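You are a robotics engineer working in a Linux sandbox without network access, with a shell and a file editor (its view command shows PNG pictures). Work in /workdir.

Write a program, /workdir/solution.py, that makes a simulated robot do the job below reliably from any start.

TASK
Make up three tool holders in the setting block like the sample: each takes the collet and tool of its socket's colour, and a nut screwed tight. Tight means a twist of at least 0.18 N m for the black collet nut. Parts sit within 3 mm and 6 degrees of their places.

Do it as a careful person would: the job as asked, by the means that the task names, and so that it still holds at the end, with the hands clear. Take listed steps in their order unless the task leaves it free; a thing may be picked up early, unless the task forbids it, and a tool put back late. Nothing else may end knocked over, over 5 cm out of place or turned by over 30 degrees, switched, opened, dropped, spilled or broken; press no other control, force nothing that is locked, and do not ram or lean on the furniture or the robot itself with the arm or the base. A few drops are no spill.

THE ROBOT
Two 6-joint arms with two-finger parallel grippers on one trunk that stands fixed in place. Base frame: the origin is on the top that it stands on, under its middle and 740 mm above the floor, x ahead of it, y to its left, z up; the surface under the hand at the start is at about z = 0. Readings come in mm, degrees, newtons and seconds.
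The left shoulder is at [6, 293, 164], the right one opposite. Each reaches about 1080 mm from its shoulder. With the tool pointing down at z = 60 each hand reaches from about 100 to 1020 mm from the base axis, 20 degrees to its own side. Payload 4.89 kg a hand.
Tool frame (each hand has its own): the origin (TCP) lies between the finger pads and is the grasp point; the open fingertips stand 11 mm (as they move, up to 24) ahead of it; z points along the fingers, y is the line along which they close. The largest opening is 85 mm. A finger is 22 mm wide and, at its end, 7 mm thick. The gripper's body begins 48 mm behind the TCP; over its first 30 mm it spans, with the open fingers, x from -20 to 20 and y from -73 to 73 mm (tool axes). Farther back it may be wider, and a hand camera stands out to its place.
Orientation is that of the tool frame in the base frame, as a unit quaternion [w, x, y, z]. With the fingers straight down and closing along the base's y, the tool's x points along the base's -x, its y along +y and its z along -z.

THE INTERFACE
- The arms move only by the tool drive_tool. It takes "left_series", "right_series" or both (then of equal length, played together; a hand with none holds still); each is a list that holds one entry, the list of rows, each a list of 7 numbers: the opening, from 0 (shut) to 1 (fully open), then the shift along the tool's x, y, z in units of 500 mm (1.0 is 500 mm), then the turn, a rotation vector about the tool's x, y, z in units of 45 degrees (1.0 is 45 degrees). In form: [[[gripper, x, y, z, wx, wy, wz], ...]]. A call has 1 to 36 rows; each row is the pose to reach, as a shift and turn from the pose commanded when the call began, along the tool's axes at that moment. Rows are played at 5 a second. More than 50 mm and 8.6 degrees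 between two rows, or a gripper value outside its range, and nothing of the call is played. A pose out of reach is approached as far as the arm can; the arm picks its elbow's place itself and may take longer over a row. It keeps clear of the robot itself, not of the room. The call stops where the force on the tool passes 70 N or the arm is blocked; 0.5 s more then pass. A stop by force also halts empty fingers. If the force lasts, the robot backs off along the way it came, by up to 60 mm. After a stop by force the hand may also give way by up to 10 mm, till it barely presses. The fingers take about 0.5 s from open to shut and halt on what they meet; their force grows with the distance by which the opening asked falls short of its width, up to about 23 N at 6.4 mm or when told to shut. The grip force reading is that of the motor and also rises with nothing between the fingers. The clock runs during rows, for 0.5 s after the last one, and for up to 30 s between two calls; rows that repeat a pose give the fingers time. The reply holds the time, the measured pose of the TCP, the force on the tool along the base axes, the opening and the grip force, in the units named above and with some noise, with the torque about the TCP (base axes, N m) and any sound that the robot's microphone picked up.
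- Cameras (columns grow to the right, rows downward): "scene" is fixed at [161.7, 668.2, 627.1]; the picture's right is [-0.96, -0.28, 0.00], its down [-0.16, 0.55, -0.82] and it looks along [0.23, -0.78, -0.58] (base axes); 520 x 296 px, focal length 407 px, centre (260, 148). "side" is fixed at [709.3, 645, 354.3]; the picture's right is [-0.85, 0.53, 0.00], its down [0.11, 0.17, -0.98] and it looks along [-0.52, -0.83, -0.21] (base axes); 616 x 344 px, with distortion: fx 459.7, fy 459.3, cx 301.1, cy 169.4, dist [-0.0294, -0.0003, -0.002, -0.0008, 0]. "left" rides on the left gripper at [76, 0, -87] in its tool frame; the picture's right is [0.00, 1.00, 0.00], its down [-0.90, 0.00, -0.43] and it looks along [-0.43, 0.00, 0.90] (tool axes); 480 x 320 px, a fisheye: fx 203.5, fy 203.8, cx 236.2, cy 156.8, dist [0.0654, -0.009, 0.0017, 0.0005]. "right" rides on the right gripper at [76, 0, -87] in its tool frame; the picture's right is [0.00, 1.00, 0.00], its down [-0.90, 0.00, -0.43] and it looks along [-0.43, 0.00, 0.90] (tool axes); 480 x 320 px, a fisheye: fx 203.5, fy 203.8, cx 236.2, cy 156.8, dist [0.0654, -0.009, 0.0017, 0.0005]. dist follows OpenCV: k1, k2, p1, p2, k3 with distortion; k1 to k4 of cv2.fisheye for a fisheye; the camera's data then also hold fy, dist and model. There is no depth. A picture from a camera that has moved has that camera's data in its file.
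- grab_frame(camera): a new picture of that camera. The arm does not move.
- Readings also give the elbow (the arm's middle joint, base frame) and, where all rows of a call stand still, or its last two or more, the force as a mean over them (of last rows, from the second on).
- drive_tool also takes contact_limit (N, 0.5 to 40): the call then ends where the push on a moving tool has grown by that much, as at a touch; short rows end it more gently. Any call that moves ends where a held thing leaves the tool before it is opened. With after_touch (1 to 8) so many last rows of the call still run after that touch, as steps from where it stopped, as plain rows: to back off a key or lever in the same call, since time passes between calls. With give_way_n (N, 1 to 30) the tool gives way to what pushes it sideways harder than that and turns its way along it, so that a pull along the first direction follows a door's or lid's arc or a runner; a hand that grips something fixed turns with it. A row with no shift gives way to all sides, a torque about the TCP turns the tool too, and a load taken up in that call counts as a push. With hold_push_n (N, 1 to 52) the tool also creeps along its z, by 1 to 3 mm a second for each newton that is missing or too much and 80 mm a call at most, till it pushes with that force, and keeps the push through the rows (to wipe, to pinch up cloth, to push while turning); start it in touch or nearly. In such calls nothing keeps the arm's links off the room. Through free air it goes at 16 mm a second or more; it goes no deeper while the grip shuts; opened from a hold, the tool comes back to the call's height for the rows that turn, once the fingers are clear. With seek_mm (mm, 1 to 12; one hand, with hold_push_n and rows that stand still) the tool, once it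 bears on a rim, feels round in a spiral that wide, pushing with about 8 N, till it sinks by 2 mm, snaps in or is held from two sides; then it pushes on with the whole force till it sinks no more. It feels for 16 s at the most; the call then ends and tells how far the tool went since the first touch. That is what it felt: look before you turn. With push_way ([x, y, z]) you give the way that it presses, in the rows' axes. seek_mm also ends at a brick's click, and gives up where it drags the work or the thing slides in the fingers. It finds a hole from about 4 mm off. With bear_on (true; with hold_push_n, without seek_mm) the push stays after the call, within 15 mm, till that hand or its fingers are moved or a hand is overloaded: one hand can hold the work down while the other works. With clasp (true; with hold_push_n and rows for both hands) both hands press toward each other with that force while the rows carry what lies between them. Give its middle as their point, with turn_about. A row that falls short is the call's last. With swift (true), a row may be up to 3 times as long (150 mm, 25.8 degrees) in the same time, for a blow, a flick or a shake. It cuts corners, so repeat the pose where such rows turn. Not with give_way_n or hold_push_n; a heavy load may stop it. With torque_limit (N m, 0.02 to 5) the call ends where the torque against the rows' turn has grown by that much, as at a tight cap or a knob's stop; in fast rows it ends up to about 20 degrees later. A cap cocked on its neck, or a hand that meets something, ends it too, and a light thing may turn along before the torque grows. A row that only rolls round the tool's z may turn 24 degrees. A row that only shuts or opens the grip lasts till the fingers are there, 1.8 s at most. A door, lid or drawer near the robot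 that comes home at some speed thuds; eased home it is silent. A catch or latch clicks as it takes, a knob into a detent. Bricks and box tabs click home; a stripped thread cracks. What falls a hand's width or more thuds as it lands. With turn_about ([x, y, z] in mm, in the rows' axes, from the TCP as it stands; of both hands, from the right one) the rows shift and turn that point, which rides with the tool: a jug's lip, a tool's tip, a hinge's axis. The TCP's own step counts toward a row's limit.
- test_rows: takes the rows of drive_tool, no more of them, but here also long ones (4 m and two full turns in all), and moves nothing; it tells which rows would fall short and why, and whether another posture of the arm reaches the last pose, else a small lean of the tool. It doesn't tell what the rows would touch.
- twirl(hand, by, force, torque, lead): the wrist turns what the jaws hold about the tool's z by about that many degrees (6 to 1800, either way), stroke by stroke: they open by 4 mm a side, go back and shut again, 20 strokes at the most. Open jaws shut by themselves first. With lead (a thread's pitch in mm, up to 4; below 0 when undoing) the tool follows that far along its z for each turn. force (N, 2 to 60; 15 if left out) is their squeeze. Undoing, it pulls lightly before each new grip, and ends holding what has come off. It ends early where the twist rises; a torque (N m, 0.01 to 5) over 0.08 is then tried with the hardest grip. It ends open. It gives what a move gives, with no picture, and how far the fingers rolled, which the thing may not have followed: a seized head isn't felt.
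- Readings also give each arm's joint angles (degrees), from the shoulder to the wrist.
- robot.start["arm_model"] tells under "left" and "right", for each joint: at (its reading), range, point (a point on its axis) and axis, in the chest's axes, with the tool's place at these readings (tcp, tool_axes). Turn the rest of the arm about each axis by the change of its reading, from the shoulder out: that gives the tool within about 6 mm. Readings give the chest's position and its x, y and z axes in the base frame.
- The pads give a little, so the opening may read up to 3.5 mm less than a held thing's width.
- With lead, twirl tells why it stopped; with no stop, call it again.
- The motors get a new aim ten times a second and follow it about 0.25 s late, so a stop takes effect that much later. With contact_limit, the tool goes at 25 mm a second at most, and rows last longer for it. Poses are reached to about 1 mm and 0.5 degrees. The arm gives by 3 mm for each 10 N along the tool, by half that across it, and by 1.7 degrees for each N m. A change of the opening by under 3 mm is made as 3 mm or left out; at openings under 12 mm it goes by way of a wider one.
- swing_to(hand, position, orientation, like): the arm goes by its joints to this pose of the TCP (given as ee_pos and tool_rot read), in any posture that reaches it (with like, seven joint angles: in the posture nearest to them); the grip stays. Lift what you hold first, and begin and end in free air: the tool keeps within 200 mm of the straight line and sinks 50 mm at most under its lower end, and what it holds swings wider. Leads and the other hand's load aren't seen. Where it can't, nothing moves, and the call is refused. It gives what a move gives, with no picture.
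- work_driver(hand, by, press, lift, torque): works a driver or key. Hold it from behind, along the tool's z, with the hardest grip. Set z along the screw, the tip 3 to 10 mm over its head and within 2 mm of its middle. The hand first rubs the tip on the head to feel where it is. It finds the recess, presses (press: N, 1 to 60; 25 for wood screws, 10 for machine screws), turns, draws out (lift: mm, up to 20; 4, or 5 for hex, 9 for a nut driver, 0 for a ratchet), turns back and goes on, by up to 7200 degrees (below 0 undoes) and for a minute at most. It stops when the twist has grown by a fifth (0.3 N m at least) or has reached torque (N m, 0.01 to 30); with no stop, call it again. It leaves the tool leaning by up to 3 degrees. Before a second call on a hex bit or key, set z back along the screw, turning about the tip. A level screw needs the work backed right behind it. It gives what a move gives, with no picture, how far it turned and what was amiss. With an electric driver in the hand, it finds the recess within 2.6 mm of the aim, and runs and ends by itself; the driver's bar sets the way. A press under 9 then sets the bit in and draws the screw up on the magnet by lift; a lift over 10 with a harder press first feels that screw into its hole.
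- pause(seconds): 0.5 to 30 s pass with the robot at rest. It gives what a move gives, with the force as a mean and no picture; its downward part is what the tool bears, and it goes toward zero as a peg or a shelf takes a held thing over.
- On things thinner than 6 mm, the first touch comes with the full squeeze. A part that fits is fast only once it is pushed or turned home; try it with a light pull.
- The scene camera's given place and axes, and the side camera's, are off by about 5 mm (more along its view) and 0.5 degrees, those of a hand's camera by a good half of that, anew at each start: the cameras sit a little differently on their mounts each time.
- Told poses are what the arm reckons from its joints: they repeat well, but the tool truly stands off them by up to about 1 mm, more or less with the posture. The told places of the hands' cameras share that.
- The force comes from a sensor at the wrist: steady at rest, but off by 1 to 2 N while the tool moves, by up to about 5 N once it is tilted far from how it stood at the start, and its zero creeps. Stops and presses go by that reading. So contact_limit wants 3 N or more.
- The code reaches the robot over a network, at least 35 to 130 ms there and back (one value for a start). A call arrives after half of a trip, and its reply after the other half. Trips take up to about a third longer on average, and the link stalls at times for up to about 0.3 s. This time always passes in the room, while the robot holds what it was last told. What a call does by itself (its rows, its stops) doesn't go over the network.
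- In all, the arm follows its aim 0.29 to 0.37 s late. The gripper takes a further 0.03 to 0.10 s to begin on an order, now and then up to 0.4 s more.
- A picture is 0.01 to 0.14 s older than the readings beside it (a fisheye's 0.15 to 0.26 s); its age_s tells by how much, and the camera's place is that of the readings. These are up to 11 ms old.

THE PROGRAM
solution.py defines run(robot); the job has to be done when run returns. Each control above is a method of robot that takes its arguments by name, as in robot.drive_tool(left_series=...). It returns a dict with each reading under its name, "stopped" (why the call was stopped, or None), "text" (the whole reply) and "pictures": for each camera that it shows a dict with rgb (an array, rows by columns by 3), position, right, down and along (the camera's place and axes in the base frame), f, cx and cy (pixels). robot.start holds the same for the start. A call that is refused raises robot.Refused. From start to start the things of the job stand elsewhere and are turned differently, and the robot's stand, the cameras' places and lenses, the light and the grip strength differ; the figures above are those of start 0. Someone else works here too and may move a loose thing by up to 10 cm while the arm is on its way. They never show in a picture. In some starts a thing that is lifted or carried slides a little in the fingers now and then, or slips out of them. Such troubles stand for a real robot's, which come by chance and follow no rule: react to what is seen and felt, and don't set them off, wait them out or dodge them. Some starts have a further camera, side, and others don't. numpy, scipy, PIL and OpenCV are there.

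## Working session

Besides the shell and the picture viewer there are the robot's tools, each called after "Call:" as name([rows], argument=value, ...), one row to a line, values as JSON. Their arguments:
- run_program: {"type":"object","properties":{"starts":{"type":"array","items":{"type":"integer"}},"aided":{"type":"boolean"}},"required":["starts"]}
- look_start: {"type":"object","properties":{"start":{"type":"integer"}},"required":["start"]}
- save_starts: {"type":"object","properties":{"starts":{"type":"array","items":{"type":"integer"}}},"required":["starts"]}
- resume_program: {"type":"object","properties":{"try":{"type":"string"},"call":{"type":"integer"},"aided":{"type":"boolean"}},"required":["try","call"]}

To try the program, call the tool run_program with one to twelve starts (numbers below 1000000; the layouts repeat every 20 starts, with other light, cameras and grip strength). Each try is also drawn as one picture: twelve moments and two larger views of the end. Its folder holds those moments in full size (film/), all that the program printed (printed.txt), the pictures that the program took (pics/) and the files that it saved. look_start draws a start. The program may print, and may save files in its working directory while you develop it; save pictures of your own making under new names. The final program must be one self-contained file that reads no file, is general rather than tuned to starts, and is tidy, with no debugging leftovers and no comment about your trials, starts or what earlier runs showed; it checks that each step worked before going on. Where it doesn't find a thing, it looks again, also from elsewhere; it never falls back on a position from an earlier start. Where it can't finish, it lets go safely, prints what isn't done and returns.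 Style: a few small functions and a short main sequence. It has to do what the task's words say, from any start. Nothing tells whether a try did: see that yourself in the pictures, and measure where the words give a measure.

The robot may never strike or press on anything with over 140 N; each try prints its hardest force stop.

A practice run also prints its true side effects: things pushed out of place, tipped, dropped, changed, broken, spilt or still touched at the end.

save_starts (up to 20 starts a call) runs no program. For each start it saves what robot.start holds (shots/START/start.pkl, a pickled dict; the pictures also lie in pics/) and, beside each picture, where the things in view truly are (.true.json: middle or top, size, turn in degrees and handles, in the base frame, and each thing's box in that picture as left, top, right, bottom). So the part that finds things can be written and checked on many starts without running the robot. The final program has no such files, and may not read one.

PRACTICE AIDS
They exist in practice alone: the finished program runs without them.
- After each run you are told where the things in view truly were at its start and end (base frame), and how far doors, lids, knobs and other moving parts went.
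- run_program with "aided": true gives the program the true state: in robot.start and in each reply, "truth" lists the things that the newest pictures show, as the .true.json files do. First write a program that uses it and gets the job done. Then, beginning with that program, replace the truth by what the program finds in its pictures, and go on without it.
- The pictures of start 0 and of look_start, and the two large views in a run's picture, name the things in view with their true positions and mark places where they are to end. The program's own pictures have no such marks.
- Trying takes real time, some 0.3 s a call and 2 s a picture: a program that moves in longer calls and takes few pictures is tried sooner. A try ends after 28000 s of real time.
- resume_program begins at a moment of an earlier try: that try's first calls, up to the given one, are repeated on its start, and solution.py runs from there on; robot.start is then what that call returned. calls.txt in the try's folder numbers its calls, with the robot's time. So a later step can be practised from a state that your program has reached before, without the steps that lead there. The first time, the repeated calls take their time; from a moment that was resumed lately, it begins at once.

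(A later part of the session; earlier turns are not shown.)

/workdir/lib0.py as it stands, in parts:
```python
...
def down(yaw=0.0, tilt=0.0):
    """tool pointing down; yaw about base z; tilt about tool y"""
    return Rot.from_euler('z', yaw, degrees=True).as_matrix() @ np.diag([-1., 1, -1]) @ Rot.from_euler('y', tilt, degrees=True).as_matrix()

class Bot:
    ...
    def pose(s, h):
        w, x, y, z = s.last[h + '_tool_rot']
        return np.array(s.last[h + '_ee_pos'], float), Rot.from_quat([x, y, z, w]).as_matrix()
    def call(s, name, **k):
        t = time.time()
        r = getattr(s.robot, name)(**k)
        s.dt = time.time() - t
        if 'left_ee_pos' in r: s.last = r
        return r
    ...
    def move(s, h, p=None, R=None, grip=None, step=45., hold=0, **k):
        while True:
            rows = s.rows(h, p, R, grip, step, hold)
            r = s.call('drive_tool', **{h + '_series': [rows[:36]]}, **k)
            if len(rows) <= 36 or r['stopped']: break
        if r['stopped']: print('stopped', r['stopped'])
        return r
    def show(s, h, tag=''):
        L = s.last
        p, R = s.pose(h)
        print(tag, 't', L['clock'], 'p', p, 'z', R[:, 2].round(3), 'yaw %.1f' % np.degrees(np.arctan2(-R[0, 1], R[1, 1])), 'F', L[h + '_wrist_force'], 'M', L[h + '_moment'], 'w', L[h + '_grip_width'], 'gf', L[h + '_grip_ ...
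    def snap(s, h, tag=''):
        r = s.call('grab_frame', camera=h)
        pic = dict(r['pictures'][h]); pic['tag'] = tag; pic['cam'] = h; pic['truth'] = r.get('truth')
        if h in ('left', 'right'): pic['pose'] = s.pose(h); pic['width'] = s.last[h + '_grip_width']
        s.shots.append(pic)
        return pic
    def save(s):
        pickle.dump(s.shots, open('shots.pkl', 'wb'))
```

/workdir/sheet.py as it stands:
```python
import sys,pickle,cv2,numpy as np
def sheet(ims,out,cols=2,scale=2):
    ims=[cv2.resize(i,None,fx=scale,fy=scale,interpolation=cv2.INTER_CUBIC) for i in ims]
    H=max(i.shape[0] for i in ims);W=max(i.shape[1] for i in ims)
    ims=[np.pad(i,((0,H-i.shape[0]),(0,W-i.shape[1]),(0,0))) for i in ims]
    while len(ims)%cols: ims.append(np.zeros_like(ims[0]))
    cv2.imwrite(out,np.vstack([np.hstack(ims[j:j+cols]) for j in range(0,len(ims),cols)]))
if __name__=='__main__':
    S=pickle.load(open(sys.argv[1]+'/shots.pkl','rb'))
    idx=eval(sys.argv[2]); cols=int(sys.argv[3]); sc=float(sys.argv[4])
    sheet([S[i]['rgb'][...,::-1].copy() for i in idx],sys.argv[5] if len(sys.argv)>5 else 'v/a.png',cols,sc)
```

View /workdir/v/a.png

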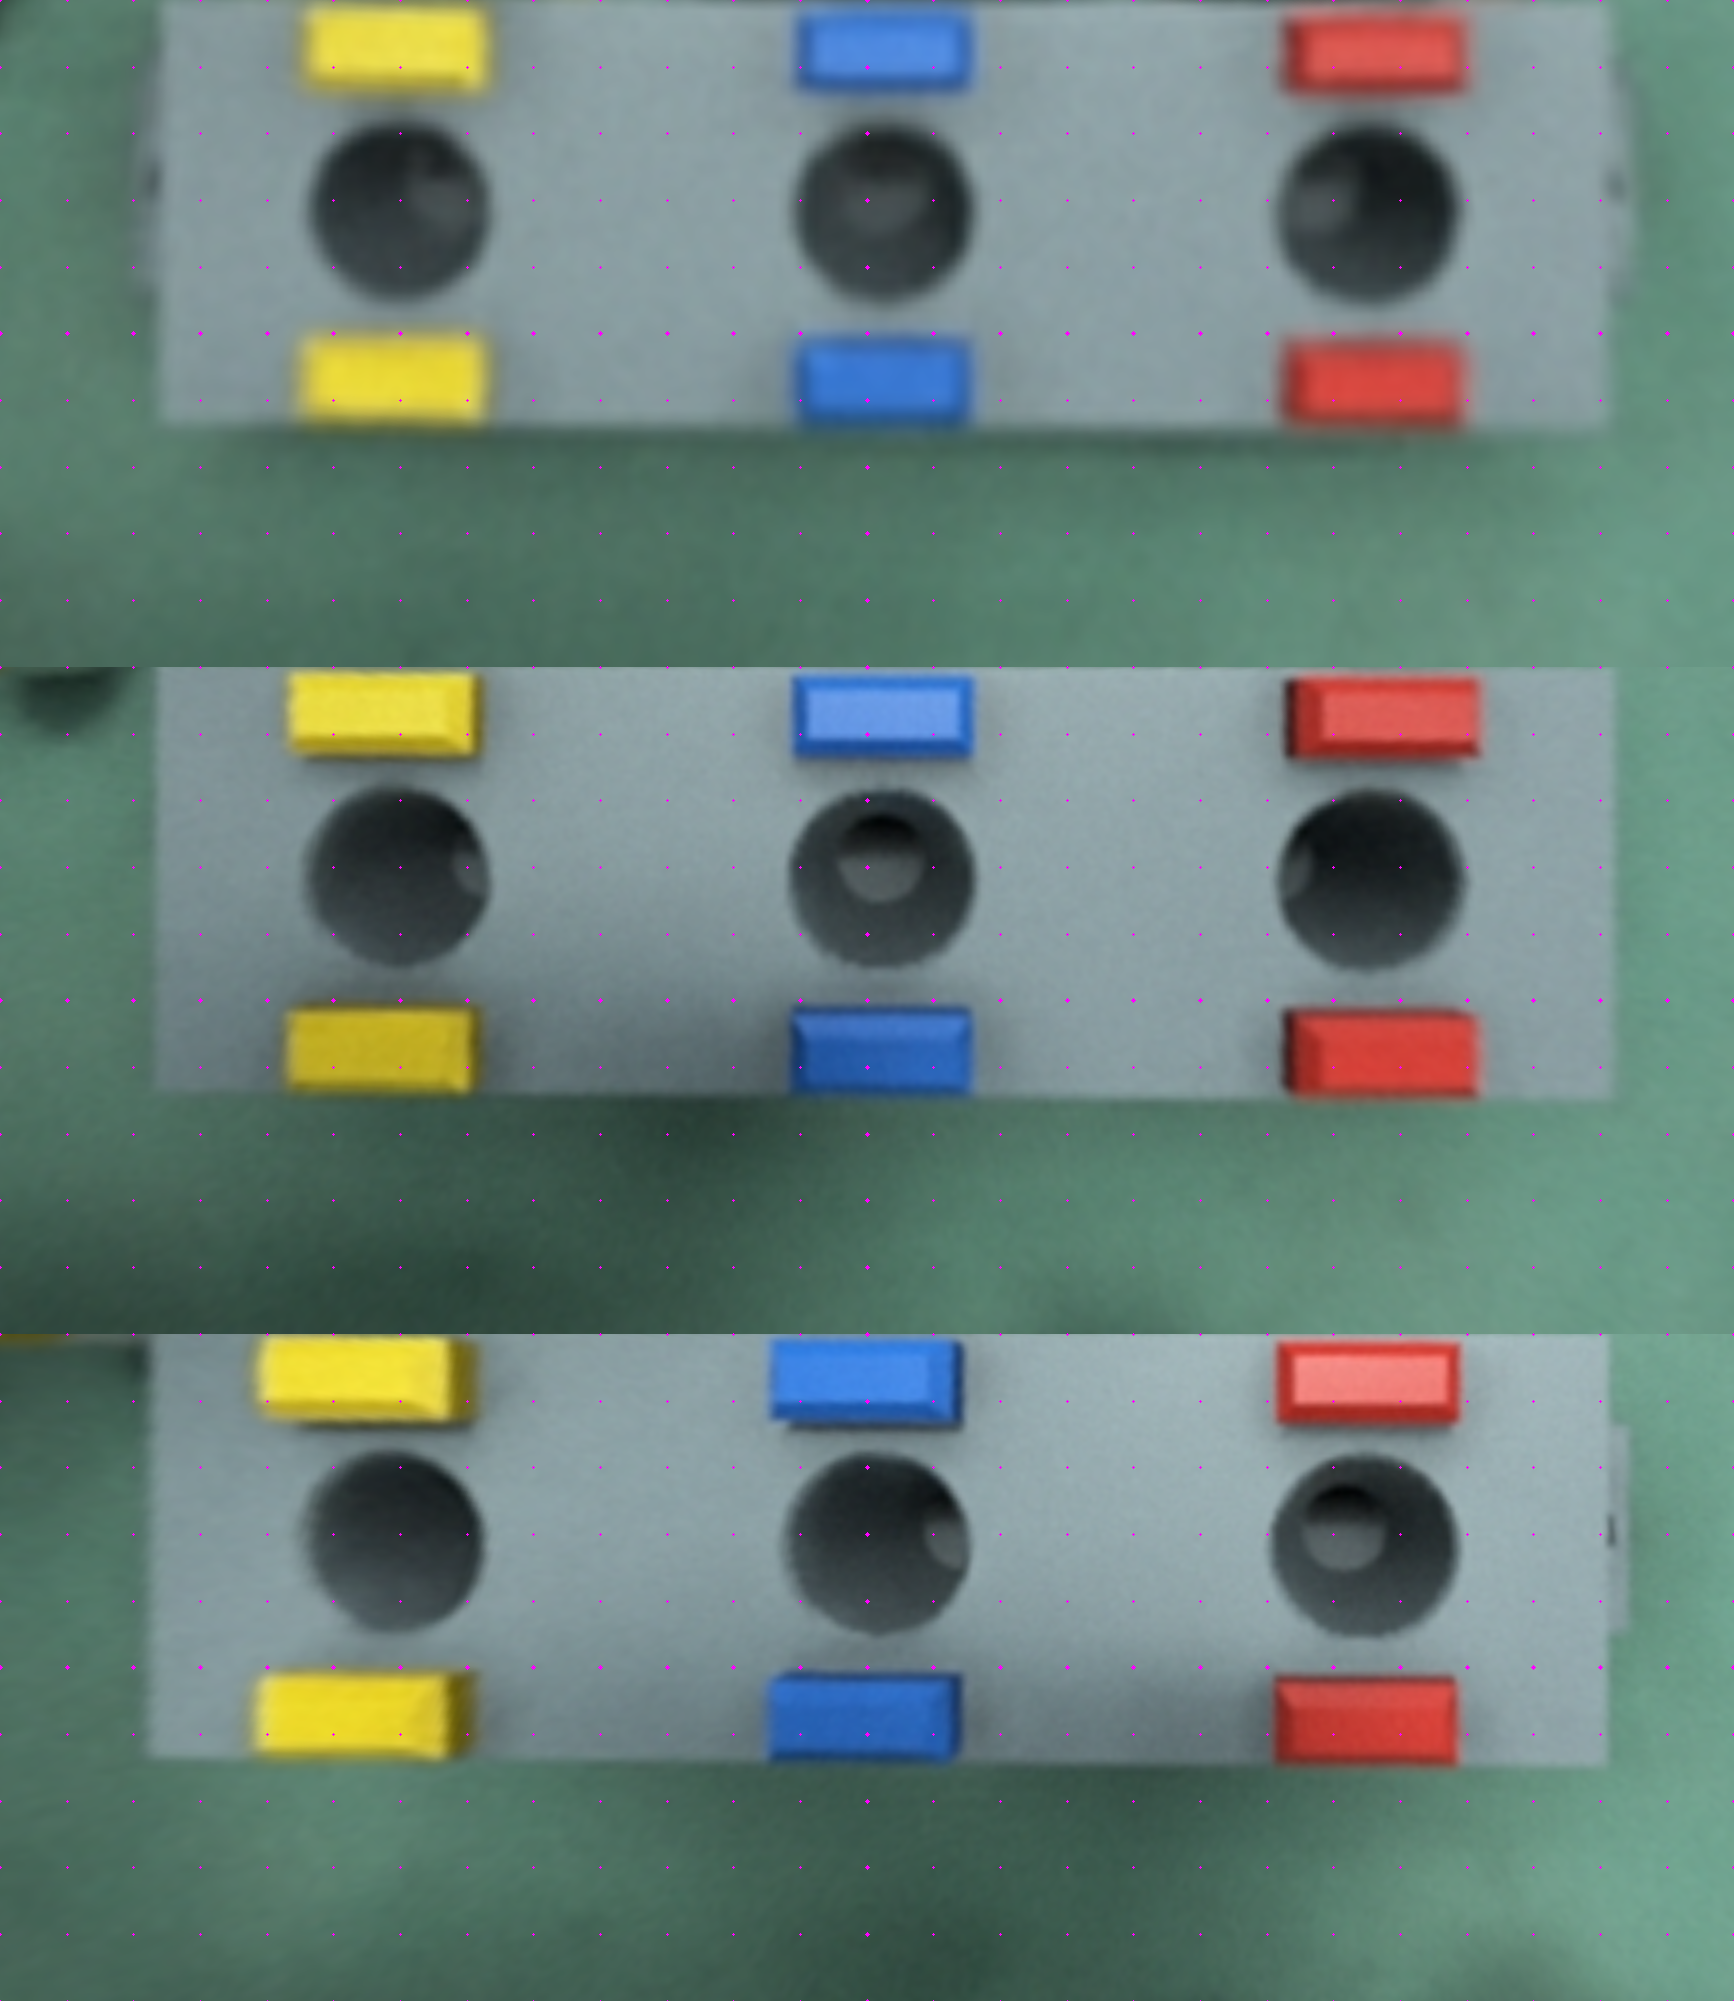

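```bash
cd /workdir; cat >> lib0.py <<'E'
    def goto(s, h, p, R=None, grip=None, tol=0.25, **k):
        r = s.move(h, p, R, grip, hold=2, **k)
        for i in range(3):
            if r['stopped'] or np.linalg.norm(s.pose(h)[0] - p) < tol: break
            r = s.move(h, p, R, hold=2)
        return r
    def over(s, h, p, R, grip=None, z=170):
        p0, _ = s.pose(h)
        if p0[2] < z - 5: s.move(h, [p0[0], p0[1], z])
        s.move(h, [p[0], p[1], max(z, p[2])], R, grip)
        return s.goto(h, np.array(p, float), R)
    def fingers(s, h, w):
        s.grip[h] = w / 85
        return s.call('drive_tool', **{h + '_series': [[[w / 85, 0, 0, 0, 0, 0, 0]] * 3]})
    def tell(s, pic, *names):
        for t in pic['truth']:
            if any(n in t['name'] for n in names): print('   T', t['name'], t['centre'], 'yaw', t['yaw'], 'tilt', t['tilt'], t['foot_top_z'], {k: v for k, v in t.items() if k not in ('name', 'centre', 'yaw', 'tilt', 'foot_top_z', 'size', 'box')})
def note(r):
    print('   >', ' | '.join(l for l in r['text'].split('\n') if not l.startswith(('left', 'right', 'chest', 'clock'))))
E
cat > e2.py <<'E'
def run(robot):
    b = Bot(robot)
    b.move('left', [400, 500, 350], down(0))
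    h = 'right'
    sock = np.array([300., -130 + 72])
    # holder
    b.over(h, [496, 16, 110], down(-14 + 90), 0.6); b.snap(h, 'pre')
    b.goto(h, np.array([496, 16, 70.]), down(76)); b.show(h, 'at holder')
    note(b.fingers(h, 0)); b.show(h, 'closed'); b.tell(b.snap(h, 'held'), 'tool holder')
    b.over(h, [*sock, 125], down(0)); b.show(h, 'above'); b.tell(b.snap(h, 'above'), 'tool holder')
    b.goto(h, np.array([*sock, 92]), down(0)); b.show(h, 'in')
    note(b.move(h, [*sock, 65], down(0), step=2, contact_limit=8)); b.show(h, 'touch'); b.tell(b.snap(h, 'touch'), 'tool holder')
    b.fingers(h, 50); b.goto(h, np.array([*sock, 130]), down(0)); b.tell(b.snap(h, 'left'), 'tool holder')
    # collet
    b.over(h, [384, -80, 70], down(0), 0.5); b.snap(h, 'pre')
    b.goto(h, np.array([384, -80, 42.]), down(0)); b.show(h, 'at collet')
    note(b.fingers(h, 0)); b.show(h, 'closed'); b.tell(b.snap(h, 'held'), 'red collet')
    b.over(h, [*sock, 130], down(0)); b.show(h, 'above'); b.tell(b.snap(h, 'above'), 'red collet')
    note(b.move(h, [*sock, 80], down(0), step=2, contact_limit=6)); b.show(h, 'touch'); b.tell(b.snap(h, 'touch'), 'red collet')
    b.fingers(h, 50); b.goto(h, np.array([*sock, 140]), down(0)); b.tell(b.snap(h, 'left'), 'red collet')
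    # nut
    b.over(h, [451, -107, 60], down(0), 0.7); b.snap(h, 'pre')
    b.goto(h, np.array([451, -107, 24.]), down(0)); b.show(h, 'at nut')
    note(b.fingers(h, 0)); b.show(h, 'closed'); b.tell(b.snap(h, 'held'), 'nut')
    b.over(h, [*sock, 130], down(0)); b.show(h, 'above'); b.tell(b.snap(h, 'above'), 'nut')
    note(b.move(h, [*sock, 80], down(0), step=2, contact_limit=6)); b.show(h, 'touch'); b.tell(b.snap(h, 'touch'), 'nut', 'red collet')
    b.save()
E
cat lib0.py e2.py > solution.py
```

```text
(no output)
```

Call:
run_program(starts=[5], aided=true)

```text
start 5: the program ran to its end; ended at 94 s after 79 calls; force stops 0; side effects: ts nut2 is still touched; picture: runs/005_start5/film.png
truly, at the start (base frame, mm): tool holder middle [496.0, 16.0, 37.0], turned -14.0 degrees; red collet middle [384.0, -80.0, 17.0], turned -35.0 degrees; red-banded drill middle [401.0, -422.0, 48.0], turned -101.0 degrees; tool holder middle [219.0, 214.0, 37.0], turned 155.0 degrees; blue collet middle [343.0, -206.0, 17.0], turned -147.0 degrees; blue-banded reamer middle [391.0, -471.0, 45.0], turned -101.0 degrees; tool holder middle [241.0, -142.0, 37.0], turned 19.0 degrees; yellow collet middle [549.0, -347.0, 17.0], turned -163.0 degrees; yellow-banded tap middle [410.0, -373.0, 42.0], turned -101.0 degrees; black collet nut middle [553.0, 103.0, 12.0], turned -6.0 degrees; black collet nut middle [132.0, -265.0, 12.0], turned 69.0 degrees; black collet nut middle [451.0, -107.0, 12.0], turned -159.0 degrees; lid middle [660.0, 370.0, 153.0], turned -90.0 degrees; finished sample chuck middle [570.0, -130.0, 82.0], turned -90.0 degrees; penetrating oil can middle [660.0, 370.0, 81.0], turned -90.0 degrees; holder rack middle [330.0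, 140.0, 20.0], turned -90.0 degrees
truly, at the end (base frame, mm): tool holder middle [300.0, -58.0, 45.0], turned -90.0 degrees; red collet middle [300.0, -59.0, 77.0], turned -37.0 degrees; red-banded drill middle [401.0, -422.0, 48.0], turned -101.0 degrees; tool holder middle [219.0, 214.0, 37.0], turned 155.0 degrees; blue collet middle [343.0, -206.0, 17.0], turned -147.0 degrees; blue-banded reamer middle [391.0, -471.0, 45.0], turned -101.0 degrees; tool holder middle [241.0, -142.0, 37.0], turned 19.0 degrees; yellow collet middle [549.0, -347.0, 17.0], turned -163.0 degrees; yellow-banded tap middle [410.0, -373.0, 42.0], turned -101.0 degrees; black collet nut middle [553.0, 103.0, 12.0], turned -6.0 degrees; black collet nut middle [132.0, -265.0, 12.0], turned 69.0 degrees; black collet nut middle [300.0, -58.0, 90.0], turned -160.0 degrees; holder rack middle [330.0, 140.0, 20.0], turned -90.0 degrees; finished sample chuck middle [570.0, -130.0, 82.0], turned -90.0 degrees; lid middle [660.0, 370.0, 153.0], turned -90.0 degrees; tool stand middle [376.0, -418.0, 11.0], turned -101.0 degrees
and): the force on the tool changed by as much as was asked; the commanded pose now lies on the row's line, as far along as the tool got
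   > stopped in row 15 (right hand): the force on the tool changed by as much as was asked; the commanded pose now lies on the row's line, as far along as the tool got
touch t 61.0 p [299.6 -58.2 106.5] z [ 0.002  0.002 -1.   ] yaw 0.0 F [-0.5, -0.1, 0.2] M [0.03, -0.06, 0.0] w 21.6 gf 26.9 stopped in row 15 (right hand): the force on the tool changed by as much as was asked; the commanded pose now lies on the row's line, as far along as the tool got
   T red collet [300.0, -58.0, 81.0] yaw -35.0 tilt 0 [65.0, 98.0] {}
   T red collet [300.0, -58.0, 77.0] yaw -37.0 tilt 0 [60.0, 93.0] {}
at nut t 80.2 p [ 450.8 -107.7   23.8] z [ 0.    -0.004 -1.   ] yaw -0.0 F [0.0, -0.8, -0.2] M [0.11, 0.0, 0.01] w 59.6 gf 0.2 
   > 
closed t 81.8 p [ 450.9 -107.8   23.8] z [-0.002  0.006 -1.   ] yaw -0.0 F [0.7, -0.3, -0.1] M [0.06, 0.07, 0.02] w 37.3 gf 26.5 
   T black collet nut [553.0, 103.0, 12.0] yaw -6.0 tilt 0 [0.0, 23.0] {}
   T black collet nut [132.0, -265.0, 12.0] yaw 69.0 tilt 0 [0.0, 23.0] {}
   T black collet nut [451.0, -108.0, 12.0] yaw -159.0 tilt 0 [0.0, 23.0] {}
above t 89.7 p [299.5 -58.3 130.2] z [ 0.004 -0.006 -1.   ] yaw -0.0 F [-0.2, -0.1, -2.0] M [0.02, -0.04, 0.0] w 37.3 gf 26.7 
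   T black collet nut [553.0, 103.0, 12.0] yaw -6.0 tilt 0 [0.0, 23.0] {}
   T black collet nut [132.0, -265.0, 12.0] yaw 69.0 tilt 0 [0.0, 23.0] {}
   T black collet nut [300.0, -58.0, 118.0] yaw -159.0 tilt 1 [106.0, 129.0] {}
stopped stopped in row 17 (right hand): the force on the tool changed by as much as was asked; the commanded pose now lies on the row's line, as far along as the tool got
   > stopped in row 17 (right hand): the force on the tool changed by as much as was asked; the commanded pose now lies on the row's line, as far along as the tool got
touch t 93.7 p [300.2 -58.  102.3] z [ 0.004  0.002 -1.   ] yaw 0.0 F [-0.4, -0.2, 0.2] M [0.0, -0.01, 0.0] w 36.8 gf 27.1 stopped in row 17 (right hand): the force on the tool changed by as much as was asked; the commanded pose now lies on the row's line, as far along as the tool got
   T red collet [300.0, -59.0, 77.0] yaw -37.0 tilt 0 [60.0, 93.0] {}
   T black collet nut [553.0, 103.0, 12.0] yaw -6.0 tilt 0 [0.0, 23.0] {}
   T black collet nut [132.0, -265.0, 12.0] yaw 69.0 tilt 0 [0.0, 23.0] {}
   T black collet nut [300.0, -58.0, 90.0] yaw -160.0 tilt 0 [78.0, 101.0] {}
```

```bash
cd /workdir; cut -c1-200 runs/005_start5/printed.txt | head -50; python3 sheet.py runs/005_start5 'range(14)' 4 1 v/a.png
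```

```text
at holder t 15.1 p [496.3  15.7  70.6] z [ 0.  0. -1.] yaw 76.0 F [0.1, 0.0, -0.3] M [0.0, 0.0, 0.0] w 51.3 gf 0.1 
   > 
closed t 16.6 p [496.4  15.9  72.3] z [ 0.004  0.001 -1.   ] yaw 76.0 F [0.0, -0.5, 2.7] M [0.04, -0.05, 0.0] w 28.1 gf 26.2 
   T tool holder [496.0, 16.0, 37.0] yaw -13.0 tilt 0 [0.0, 74.0] {}
   T tool holder [219.0, 214.0, 37.0] yaw 155.0 tilt 0 [0.0, 74.0] {}
   T tool holder [241.0, -142.0, 37.0] yaw 19.0 tilt 0 [0.0, 74.0] {}
above t 25.7 p [299.7 -57.9 124.9] z [ 0.004 -0.006 -1.   ] yaw 0.5 F [-0.4, 0.4, -3.4] M [-0.06, -0.06, 0.0] w 28.1 gf 26.6 
   T tool holder [299.0, -58.0, 89.0] yaw -89.0 tilt 1 [52.0, 127.0] {}
   T tool holder [219.0, 214.0, 37.0] yaw 155.0 tilt 0 [0.0, 74.0] {}
   T tool holder [241.0, -142.0, 37.0] yaw 19.0 tilt 0 [0.0, 74.0] {}
in t 30.7 p [300.5 -57.3  91.6] z [-0.006 -0.008 -1.   ] yaw -0.1 F [0.4, -0.7, -4.3] M [0.09, 0.03, 0.01] w 28.1 gf 27.2 
stopped stopped in row 10 (right hand): the force on the tool changed by as much as was asked; the commanded pose now lies on the row's line, as far along as the tool got
   > stopped in row 10 (right hand): the force on the tool changed by as much as was asked; the commanded pose now lies on the row's line, as far along as the tool got
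touch t 33.2 p [300.6 -57.7  80.2] z [ 0.004  0.004 -1.   ] yaw -0.1 F [0.5, -0.9, -3.3] M [0.15, -0.1, -0.01] w 28.1 gf 26.7 stopped in row 10 (right hand): the force on the tool changed by as much a
   T tool holder [300.0, -58.0, 45.0] yaw -90.0 tilt 0 [8.0, 82.0] {}
   T tool holder [219.0, 214.0, 37.0] yaw 155.0 tilt 0 [0.0, 74.0] {}
   T tool holder [241.0, -142.0, 37.0] yaw 19.0 tilt 0 [0.0, 74.0] {}
   T tool holder [300.0, -58.0, 45.0] yaw -90.0 tilt 0 [8.0, 82.0] {}
   T tool holder [219.0, 214.0, 37.0] yaw 155.0 tilt 0 [0.0, 74.0] {}
   T tool holder [241.0, -142.0, 37.0] yaw 19.0 tilt 0 [0.0, 74.0] {}
at collet t 48.6 p [384.3 -80.3  41.5] z [-0.002  0.006 -1.   ] yaw -0.0 F [-1.4, 0.0, 0.5] M [0.0, -0.2, 0.0] w 42.8 gf 0.0 
   > 
closed t 50.0 p [384.5 -80.3  41.5] z [ 0.     0.006 -1.   ] yaw -0.0 F [-0.4, 0.1, -0.1] M [0.0, -0.06, 0.0] w 21.6 gf 26.8 
   T red collet [384.0, -80.0, 17.0] yaw -35.0 tilt 0 [0.0, 33.0] {}
above t 57.4 p [299.5 -57.9 129.9] z [ 0.002  0.002 -1.   ] yaw 0.0 F [0.4, -0.3, -1.2] M [0.06, 0.05, 0.01] w 21.6 gf 26.7 
   T red collet [299.0, -58.0, 105.0] yaw -35.0 tilt 0 [88.0, 121.0] {}
stopped stopped in row 15 (right hand): the force on the tool changed by as much as was asked; the commanded pose now lies on the row's line, as far along as the tool got
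   > stopped in row 15 (right hand): the force on the tool changed by as much as was asked; the commanded pose now lies on the row's line, as far along as the tool got
touch t 61.0 p [299.6 -58.2 106.5] z [ 0.002  0.002 -1.   ] yaw 0.0 F [-0.5, -0.1, 0.2] M [0.03, -0.06, 0.0] w 21.6 gf 26.9 stopped in row 15 (right hand): the force on the tool changed by as much as 
   T red collet [300.0, -58.0, 81.0] yaw -35.0 tilt 0 [65.0, 98.0] {}
   T red collet [300.0, -58.0, 77.0] yaw -37.0 tilt 0 [60.0, 93.0] {}
at nut t 80.2 p [ 450.8 -107.7   23.8] z [ 0.    -0.004 -1.   ] yaw -0.0 F [0.0, -0.8, -0.2] M [0.11, 0.0, 0.01] w 59.6 gf 0.2 
   > 
closed t 81.8 p [ 450.9 -107.8   23.8] z [-0.002  0.006 -1.   ] yaw -0.0 F [0.7, -0.3, -0.1] M [0.06, 0.07, 0.02] w 37.3 gf 26.5 
   T black collet nut [553.0, 103.0, 12.0] yaw -6.0 tilt 0 [0.0, 23.0] {}
   T black collet nut [132.0, -265.0, 12.0] yaw 69.0 tilt 0 [0.0, 23.0] {}
   T black collet nut [451.0, -108.0, 12.0] yaw -159.0 tilt 0 [0.0, 23.0] {}
above t 89.7 p [299.5 -58.3 130.2] z [ 0.004 -0.006 -1.   ] yaw -0.0 F [-0.2, -0.1, -2.0] M [0.02, -0.04, 0.0] w 37.3 gf 26.7 
   T black collet nut [553.0, 103.0, 12.0] yaw -6.0 tilt 0 [0.0, 23.0] {}
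   T black collet nut [132.0, -265.0, 12.0] yaw 69.0 tilt 0 [0.0, 23.0] {}
   T black collet nut [300.0, -58.0, 118.0] yaw -159.0 tilt 1 [106.0, 129.0] {}
stopped stopped in row 17 (right hand): the force on the tool changed by as much as was asked; the commanded pose now lies on the row's line, as far along as the tool got
   > stopped in row 17 (right hand): the force on the tool changed by as much as was asked; the commanded pose now lies on the row's line, as far along as the tool got
touch t 93.7 p [300.2 -58.  102.3] z [ 0.004  0.002 -1.   ] yaw 0.0 F [-0.4, -0.2, 0.2] M [0.0, -0.01, 0.0] w 36.8 gf 27.1 stopped in row 17 (right hand): the force on the tool changed by as much as w
   T red collet [300.0, -59.0, 77.0] yaw -37.0 tilt 0 [60.0, 93.0] {}
   T black collet nut [553.0, 103.0, 12.0] yaw -6.0 tilt 0 [0.0, 23.0] {}
   T black collet nut [132.0, -265.0, 12.0] yaw 69.0 tilt 0 [0.0, 23.0] {}
   T black collet nut [300.0, -58.0, 90.0] yaw -160.0 tilt 0 [78.0, 101.0] {}
```

View /workdir/v/a.png

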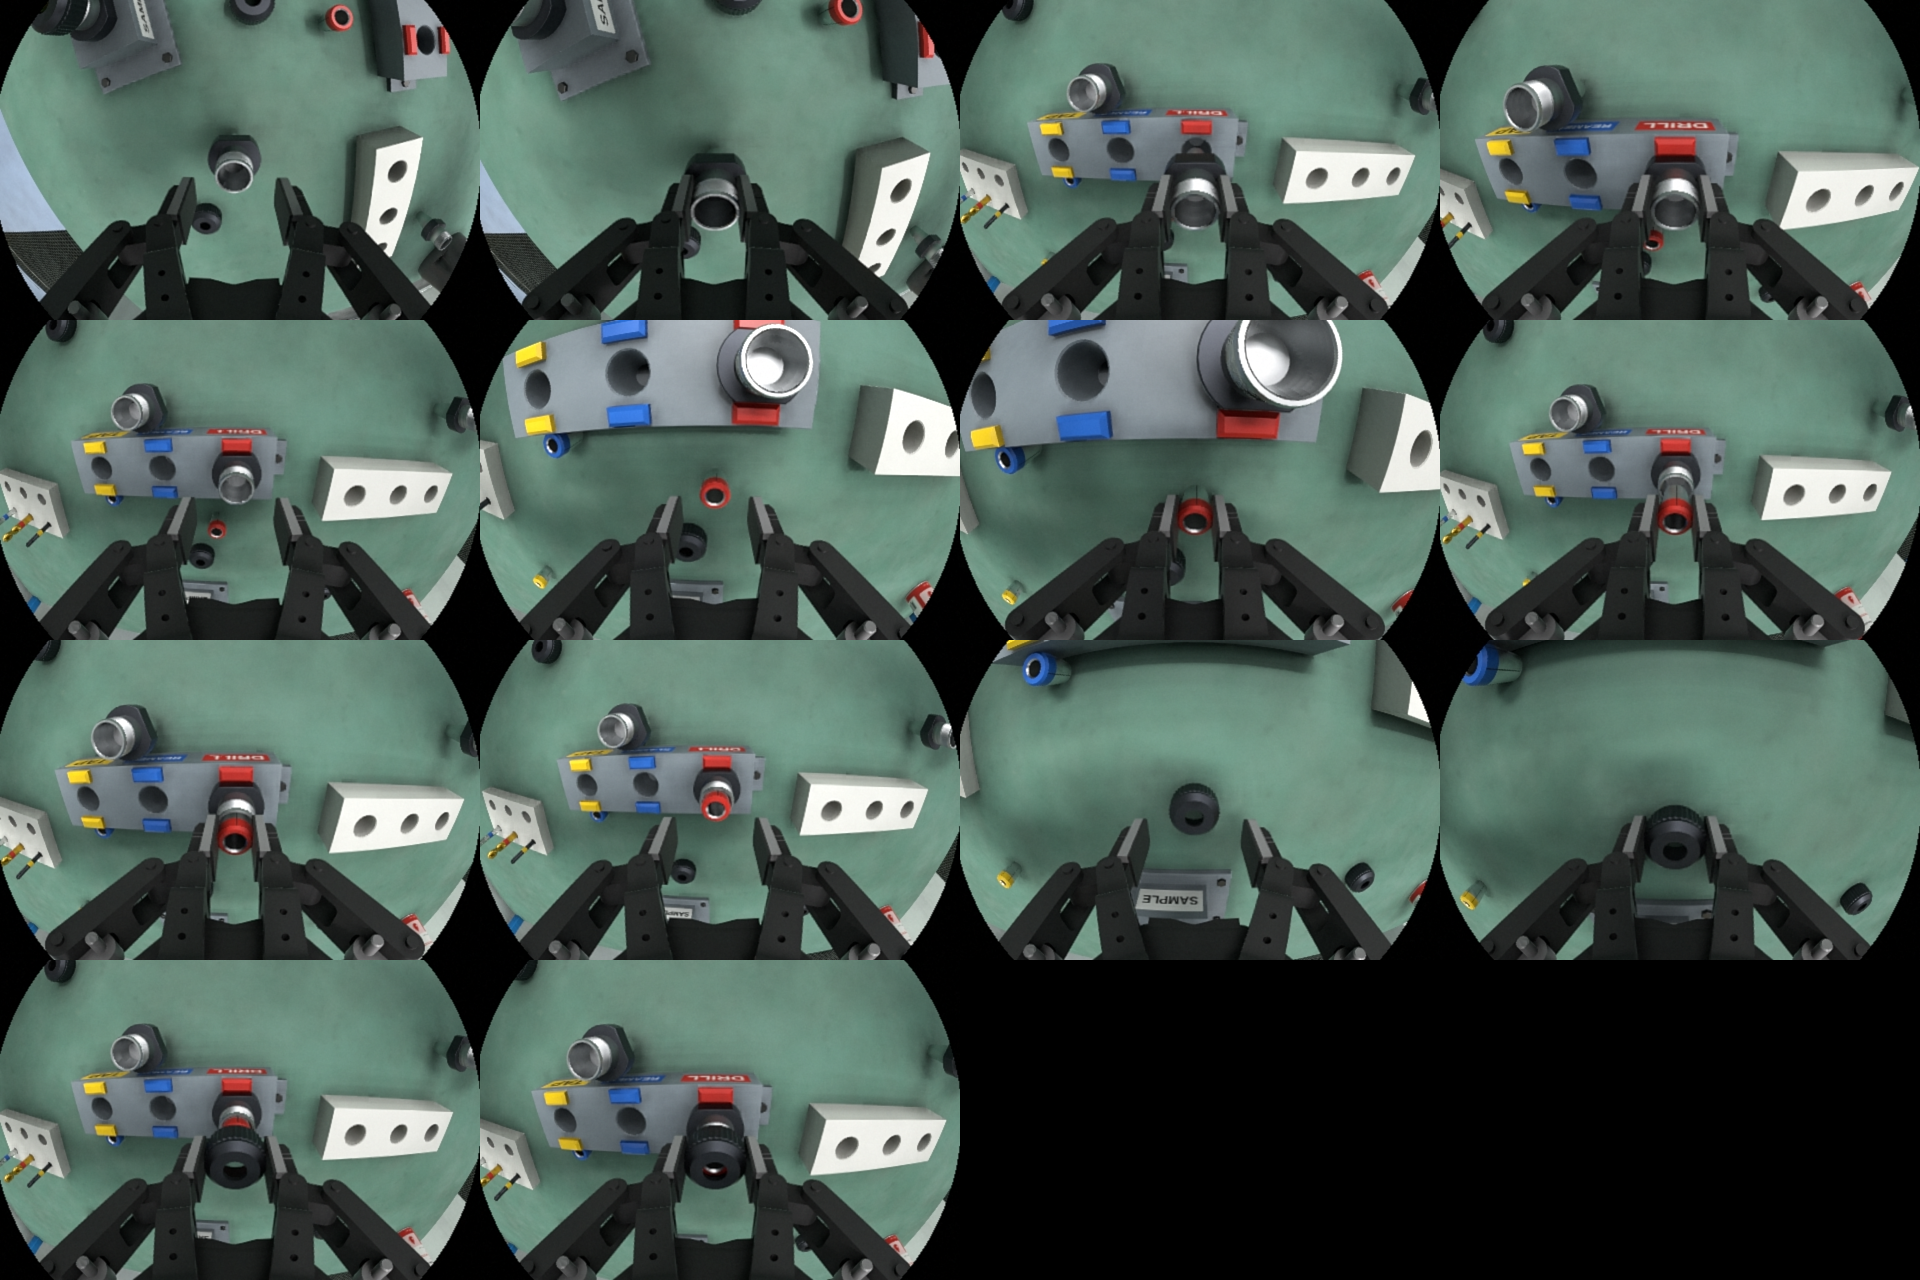

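```bash
cd /workdir; cat > e3.py <<'E'
def run(robot):
    b = Bot(robot); h = 'right'; b.grip[h] = 0
    def near(pic):
        for t in pic['truth']:
            if abs(t['centre'][0] - 300) < 10 and abs(t['centre'][1] + 58) < 10: print('   T', t['name'], t['centre'], 'yaw', t['yaw'], 'tilt', t['tilt'], t['foot_top_z'])
    for i in range(6):
        r = b.call('twirl', hand=h, by=200, force=15, lead=2.0); note(r); b.show(h, 'twirl'); print(b.dt, b.last['right_joint angles']); near(b.snap(h))
    b.save()
E
cat lib0.py e3.py > solution.py
```

```text
(no output)
```

Call:
resume_program(try="runs/005_start5", call=78, aided=true)

```text
start 5: the program ran to its end; ended at 214 s after 12 calls; force stops 0; side effects: none; picture: runs/006_start5/film.png
truly, at the start (base frame, mm): tool holder middle [496.0, 16.0, 37.0], turned -14.0 degrees; red collet middle [384.0, -80.0, 17.0], turned -35.0 degrees; red-banded drill middle [401.0, -422.0, 48.0], turned -101.0 degrees; tool holder middle [219.0, 214.0, 37.0], turned 155.0 degrees; blue collet middle [343.0, -206.0, 17.0], turned -147.0 degrees; blue-banded reamer middle [391.0, -471.0, 45.0], turned -101.0 degrees; tool holder middle [241.0, -142.0, 37.0], turned 19.0 degrees; yellow collet middle [549.0, -347.0, 17.0], turned -163.0 degrees; yellow-banded tap middle [410.0, -373.0, 42.0], turned -101.0 degrees; black collet nut middle [553.0, 103.0, 12.0], turned -6.0 degrees; black collet nut middle [132.0, -265.0, 12.0], turned 69.0 degrees; black collet nut middle [451.0, -107.0, 12.0], turned -159.0 degrees; lid middle [660.0, 370.0, 153.0], turned -90.0 degrees; finished sample chuck middle [570.0, -130.0, 82.0], turned -90.0 degrees; penetrating oil can middle [660.0, 370.0, 81.0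], turned -90.0 degrees; holder rack middle [330.0, 140.0, 20.0], turned -90.0 degrees
truly, at the end (base frame, mm): tool holder middle [300.0, -58.0, 45.0], turned -91.0 degrees; red collet middle [300.0, -59.0, 76.0], turned -39.0 degrees; red-banded drill middle [401.0, -422.0, 48.0], turned -101.0 degrees; tool holder middle [219.0, 214.0, 37.0], turned 155.0 degrees; blue collet middle [343.0, -206.0, 17.0], turned -147.0 degrees; blue-banded reamer middle [391.0, -471.0, 45.0], turned -101.0 degrees; tool holder middle [241.0, -142.0, 37.0], turned 19.0 degrees; yellow collet middle [549.0, -347.0, 17.0], turned -163.0 degrees; yellow-banded tap middle [410.0, -373.0, 42.0], turned -101.0 degrees; black collet nut middle [553.0, 103.0, 12.0], turned -6.0 degrees; black collet nut middle [132.0, -265.0, 12.0], turned 69.0 degrees; black collet nut middle [300.0, -58.0, 85.0], turned 178.0 degrees; holder rack middle [330.0, 140.0, 20.0], turned -90.0 degrees; finished sample chuck middle [570.0, -130.0, 82.0], turned -90.0 degrees; lid middle [660.0, 370.0, 153.0], turned -90.0 degrees; tool stand middle [376.0, -418.0, 11.0], turned -101.0 degrees
der [300.0, -58.0, 45.0] yaw -91.0 tilt 0 [8.0, 82.0]
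   T red collet [300.0, -59.0, 77.0] yaw -38.0 tilt 0 [60.0, 93.0]
   T black collet nut [300.0, -58.0, 89.0] yaw 0.0 tilt 0 [78.0, 101.0]
   > fingers rolled: 200.0 | strokes: 3
twirl t 128.3 p [300.5 -58.4 101.2] z [ 0.008  0.004 -1.   ] yaw -40.4 F [-0.1, -0.6, 0.6] M [0.08, -0.02, 0.01] w 55.9 gf 0.1 
23.105298042297363 [38.5, 0.9, 0.0, 128.1, 129.4, 90.1, 78.9]
   T tool holder [300.0, -58.0, 45.0] yaw -92.0 tilt 0 [8.0, 82.0]
   T red collet [300.0, -59.0, 77.0] yaw -40.0 tilt 0 [60.0, 93.0]
   T black collet nut [300.0, -58.0, 88.0] yaw 158.0 tilt 0 [77.0, 100.0]
   > fingers rolled: 200.0 | strokes: 2
twirl t 145.5 p [300.4 -58.8 100.7] z [ 0.01   0.001 -1.   ] yaw -60.6 F [-0.7, -0.1, -0.3] M [0.0, -0.09, 0.01] w 54.7 gf 0.1 
24.013453245162964 [38.5, 0.9, 0.0, 128.2, 129.5, 90.3, 99.1]
   T tool holder [300.0, -59.0, 45.0] yaw -92.0 tilt 0 [8.0, 82.0]
   T red collet [300.0, -59.0, 77.0] yaw -40.0 tilt 0 [60.0, 93.0]
   T black collet nut [300.0, -59.0, 87.0] yaw -44.0 tilt 0 [76.0, 99.0]
   > fingers rolled: 200.0 | strokes: 2
twirl t 162.2 p [300.4 -58.3 100.4] z [ 0.009 -0.002 -1.   ] yaw -80.5 F [0.2, -0.7, -0.4] M [0.11, 0.03, 0.01] w 54.7 gf 0.1 
31.252164363861084 [38.7, 1.1, 0.0, 128.0, 129.3, 90.4, 119.2]
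   T tool holder [300.0, -58.0, 45.0] yaw -92.0 tilt 0 [8.0, 82.0]
   T red collet [300.0, -58.0, 77.0] yaw -40.0 tilt 0 [60.0, 93.0]
   T black collet nut [300.0, -58.0, 87.0] yaw 115.0 tilt 0 [75.0, 98.0]
   > fingers rolled: 200.0 | strokes: 2
twirl t 179.7 p [300.2 -58.5  99.8] z [ 0.008 -0.006 -1.   ] yaw -100.3 F [0.7, 0.5, 0.1] M [-0.06, 0.11, 0.01] w 54.7 gf 0.0 
25.78033757209778 [38.7, 1.2, 0.0, 128.0, 129.3, 90.5, 139.0]
   T tool holder [300.0, -59.0, 45.0] yaw -92.0 tilt 0 [8.0, 82.0]
   T red collet [300.0, -59.0, 77.0] yaw -40.0 tilt 0 [60.0, 93.0]
   T black collet nut [300.0, -59.0, 86.0] yaw -85.0 tilt 0 [74.0, 97.0]
   > fingers rolled: 140.0 | strokes: 4 | stopped: it turns too hard, or the strokes slip, at about 0.56 N m
twirl t 214.0 p [301.2 -58.2  99.6] z [ 0.004 -0.002 -1.   ] yaw 59.3 F [0.7, -0.8, 0.1] M [0.11, 0.09, 0.0] w 54.7 gf 0.1 it turns too hard, or the strokes slip, at about 0.56 N m
41.64508295059204 [38.6, 1.3, 0.0, 127.8, 129.2, 90.3, -20.7]
   T tool holder [300.0, -58.0, 45.0] yaw -91.0 tilt 0 [8.0, 82.0]
   T red collet [300.0, -59.0, 76.0] yaw -39.0 tilt 0 [60.0, 93.0]
   T black collet nut [300.0, -58.0, 85.0] yaw 178.0 tilt 0 [74.0, 97.0]
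```

```bash
cd /workdir; sed -n 44,60p runs/005_start5/calls.txt; cat > e4.py <<'E'
def run(robot):
    b = Bot(robot); h = 'right'
    # tracking test: open loop from a commanded pose
    p, R = b.pose(h)
    cp, cR = p.copy(), R.copy()
    def go(p, R, step=45., hold=0, tag=''):
        nonlocal cp, cR
        p = np.array(p, float)
        d = cR.T @ (p - cp); w = Rot.from_matrix(cR.T @ R).as_rotvec(degrees=True)
        n = int(max(1, np.ceil(np.linalg.norm(d) / step), np.ceil(np.linalg.norm(w) / 8)))
        ts = [(i + 1) / n for i in range(n)] + [1] * hold
        b.call('drive_tool', right_series=[[[0.6, *map(float, d * t / 500), *map(float, w * t / 45)] for t in ts]])
        cp, cR = p, R
        q, Q = b.pose(h)
        print(tag, 'err', (q - p).round(2), Rot.from_matrix(Q @ R.T).as_rotvec(degrees=True).round(2), b.last['right_wrist_force'], b.last['right_joint angles'], 'dt %.1f' % b.dt)
    T = [300, -58, 170]
    for d in ([100, 0, 0], [-100, 0, 0], [0, 100, 0], [0, -100, 0], [0, 0, 50], [0, 0, -20]):
        go(np.add(T, d), down(0), tag='away'); go(T, down(0), tag='back %s' % d); go(T, down(0), hold=2, tag='  hold'); go(T, down(0), hold=4, tag='  hold')
    for y in (60, -60):
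        go(T, down(y), tag='yaw'); go(T, down(0), tag='back');  go(T, down(0), hold=4, tag='  hold')
    for i in range(6): go(np.add(T, [0.3 * (i + 1), 0, 0]), down(0), hold=1, tag='small')
    for i in range(6): go(np.add(T, [0, 0, -5 * (i + 1)]), down(0), step=2, hold=1, tag='down')
E
cat lib0.py e4.py > solution.py
```

```text
44 52.4 s drive_tool
45 53.6 s drive_tool
46 54.9 s drive_tool
47 56.1 s drive_tool
48 57.4 s drive_tool
49 57.4 s grab_frame
50 61.0 s drive_tool
51 61.0 s grab_frame
52 62.5 s drive_tool
53 63.7 s drive_tool
54 64.9 s drive_tool
55 66.2 s drive_tool
56 67.4 s drive_tool
57 67.5 s grab_frame
58 68.3 s drive_tool
59 69.8 s drive_tool
60 71.4 s drive_tool
```

Call:
resume_program(try="runs/005_start5", call=56, aided=true)

```text
start 5: the program ran to its end; ended at 126 s after 42 calls; force stops 0; side effects: none; picture: runs/007_start5/film.png
truly, at the start (base frame, mm): tool holder middle [496.0, 16.0, 37.0], turned -14.0 degrees; red collet middle [384.0, -80.0, 17.0], turned -35.0 degrees; red-banded drill middle [401.0, -422.0, 48.0], turned -101.0 degrees; tool holder middle [219.0, 214.0, 37.0], turned 155.0 degrees; blue collet middle [343.0, -206.0, 17.0], turned -147.0 degrees; blue-banded reamer middle [391.0, -471.0, 45.0], turned -101.0 degrees; tool holder middle [241.0, -142.0, 37.0], turned 19.0 degrees; yellow collet middle [549.0, -347.0, 17.0], turned -163.0 degrees; yellow-banded tap middle [410.0, -373.0, 42.0], turned -101.0 degrees; black collet nut middle [553.0, 103.0, 12.0], turned -6.0 degrees; black collet nut middle [132.0, -265.0, 12.0], turned 69.0 degrees; black collet nut middle [451.0, -107.0, 12.0], turned -159.0 degrees; lid middle [660.0, 370.0, 153.0], turned -90.0 degrees;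 finished sample chuck middle [570.0, -130.0, 82.0], turned -90.0 degrees; penetrating oil can middle [660.0, 370.0, 81.0], turned -90.0 degrees; holder rack middle [330.0, 140.0, 20.0], turned -90.0 degrees
truly, at the end (base frame, mm): tool holder middle [300.0, -58.0, 45.0], turned -90.0 degrees; red collet middle [300.0, -58.0, 77.0], turned -37.0 degrees; red-banded drill middle [401.0, -422.0, 48.0], turned -101.0 degrees; tool holder middle [219.0, 214.0, 37.0], turned 155.0 degrees; blue collet middle [343.0, -206.0, 17.0], turned -147.0 degrees; blue-banded reamer middle [391.0, -471.0, 45.0], turned -101.0 degrees; tool holder middle [241.0, -142.0, 37.0], turned 19.0 degrees; yellow collet middle [549.0, -347.0, 17.0], turned -163.0 degrees; yellow-banded tap middle [410.0, -373.0, 42.0], turned -101.0 degrees; black collet nut middle [553.0, 103.0, 12.0], turned -6.0 degrees; black collet nut middle [132.0, -265.0, 12.0], turned 69.0 degrees; black collet nut middle [451.0, -107.0, 12.0], turned -159.0 degrees; holder rack middle [330.0, 140.0, 20.0], turned -90.0 degrees; finished sample chuck middle [570.0, -130.0, 82.0], turned -90.0 degrees; lid middle [660.0, 370.0, 153.0], turned -90.0 degrees; tool stand middle [376.0, -418.0, 11.0], turned -101.0 degrees
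 0.11 -0.23  0.  ] [0.3, 0.9, -0.2] [38.6, -3.6, 0.0, 123.7, 120.3, 90.0, 38.5] dt 0.6
back [0, 0, -20] err [-0.3  0.2 -0.3] [ 0.23 -0.23  0.11] [0.0, -0.5, -0.6] [38.5, -5.2, 0.0, 121.9, 117.0, 90.0, 38.5] dt 1.1
  hold err [-0.3  0.3 -0.1] [ 0.23 -0.23  0.  ] [-0.1, -0.5, -0.5] [38.6, -5.2, 0.0, 121.8, 116.9, 90.0, 38.5] dt 0.7
  hold err [-0.3  0.3 -0.1] [ 0.23 -0.23  0.  ] [0.1, -0.6, -0.6] [38.6, -5.2, 0.0, 121.8, 116.9, 90.0, 38.5] dt 1.0
yaw err [-0.4  0.3 -0.4] [0.26 0.02 0.41] [-0.3, 0.0, 0.1] [38.4, -5.1, 0.0, 121.8, 116.8, 89.8, -22.0] dt 1.9
back err [-0.5  0.2 -0.7] [ 0.23 -0.23  0.11] [0.3, 0.0, -0.4] [38.6, -5.1, 0.0, 121.9, 117.0, 90.0, 38.4] dt 2.0
  hold err [-0.5  0.2 -0.7] [ 0.23 -0.23  0.34] [0.1, -0.3, -0.7] [38.5, -5.1, 0.0, 121.9, 117.0, 90.0, 38.3] dt 1.0
yaw err [-0.4  0.1 -0.2] [-0.02 -0.26 -0.  ] [-0.7, -0.4, 0.0] [38.6, -5.1, 0.0, 121.8, 116.8, 90.1, 98.6] dt 1.9
back err [-0.6  0.1 -0.5] [ 0.23 -0.23  0.34] [0.5, -0.6, -0.6] [38.6, -5.2, 0.0, 121.9, 117.0, 90.0, 38.3] dt 2.3
  hold err [-0.6  0.1 -0.6] [ 0.23 -0.23  0.23] [0.6, -0.5, -0.6] [38.6, -5.2, 0.0, 121.9, 117.0, 90.0, 38.4] dt 1.3
small err [ 0.1  0.4 -0.6] [ 0.23 -0.23  0.23] [0.3, -0.3, -0.2] [38.5, -5.1, 0.0, 121.8, 117.0, 90.0, 38.3] dt 0.8
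small err [-0.2  0.4 -0.6] [ 0.23 -0.23  0.23] [0.2, -0.4, -0.2] [38.5, -5.1, 0.0, 121.8, 117.0, 90.0, 38.3] dt 0.9
small err [-0.5  0.4 -0.6] [ 0.23 -0.23  0.23] [0.3, -0.2, -0.3] [38.5, -5.1, 0.0, 121.8, 117.0, 90.0, 38.3] dt 1.2
small err [-0.8  0.4 -0.6] [ 0.23 -0.23  0.23] [0.3, -0.3, -0.4] [38.5, -5.1, 0.0, 121.8, 117.0, 90.0, 38.3] dt 1.0
small err [ 0.   0.5 -0.7] [ 0.23 -0.23  0.23] [0.1, -0.4, -0.9] [38.4, -5.0, 0.0, 121.7, 117.0, 90.0, 38.2] dt 1.0
small err [-0.3  0.5 -0.6] [ 0.23 -0.23  0.23] [0.0, -0.5, -0.6] [38.4, -5.0, 0.0, 121.7, 117.0, 90.0, 38.2] dt 1.0
down err [0.1 0.4 0.1] [ 0.23 -0.23  0.23] [0.2, 0.2, 0.1] [38.5, -4.8, 0.0, 122.3, 117.7, 90.0, 38.3] dt 1.0
down err [0.1 0.3 0.2] [ 0.23 -0.23  0.23] [0.4, 0.1, 0.1] [38.5, -4.4, 0.0, 122.7, 118.6, 90.0, 38.3] dt 1.4
down err [ 0.2  0.3 -0.3] [ 0.23 -0.23  0.23] [0.6, -0.6, 0.1] [38.5, -4.0, 0.0, 123.3, 119.5, 90.0, 38.3] dt 1.6
down err [0.2 0.2 0.5] [ 0.23 -0.23  0.23] [0.1, -0.1, 0.3] [38.5, -3.6, 0.0, 123.7, 120.3, 90.0, 38.3] dt 1.3
down err [0.4 0.4 0.1] [ 0.23 -0.23  0.23] [0.4, -0.6, 0.4] [38.5, -3.2, 0.0, 124.2, 121.2, 90.0, 38.3] dt 1.3
down err [0.4 0.6 0.1] [ 0.23 -0.23  0.23] [0.7, -0.4, 0.3] [38.5, -2.8, 0.0, 124.6, 122.1, 90.0, 38.3] dt 1.3
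```

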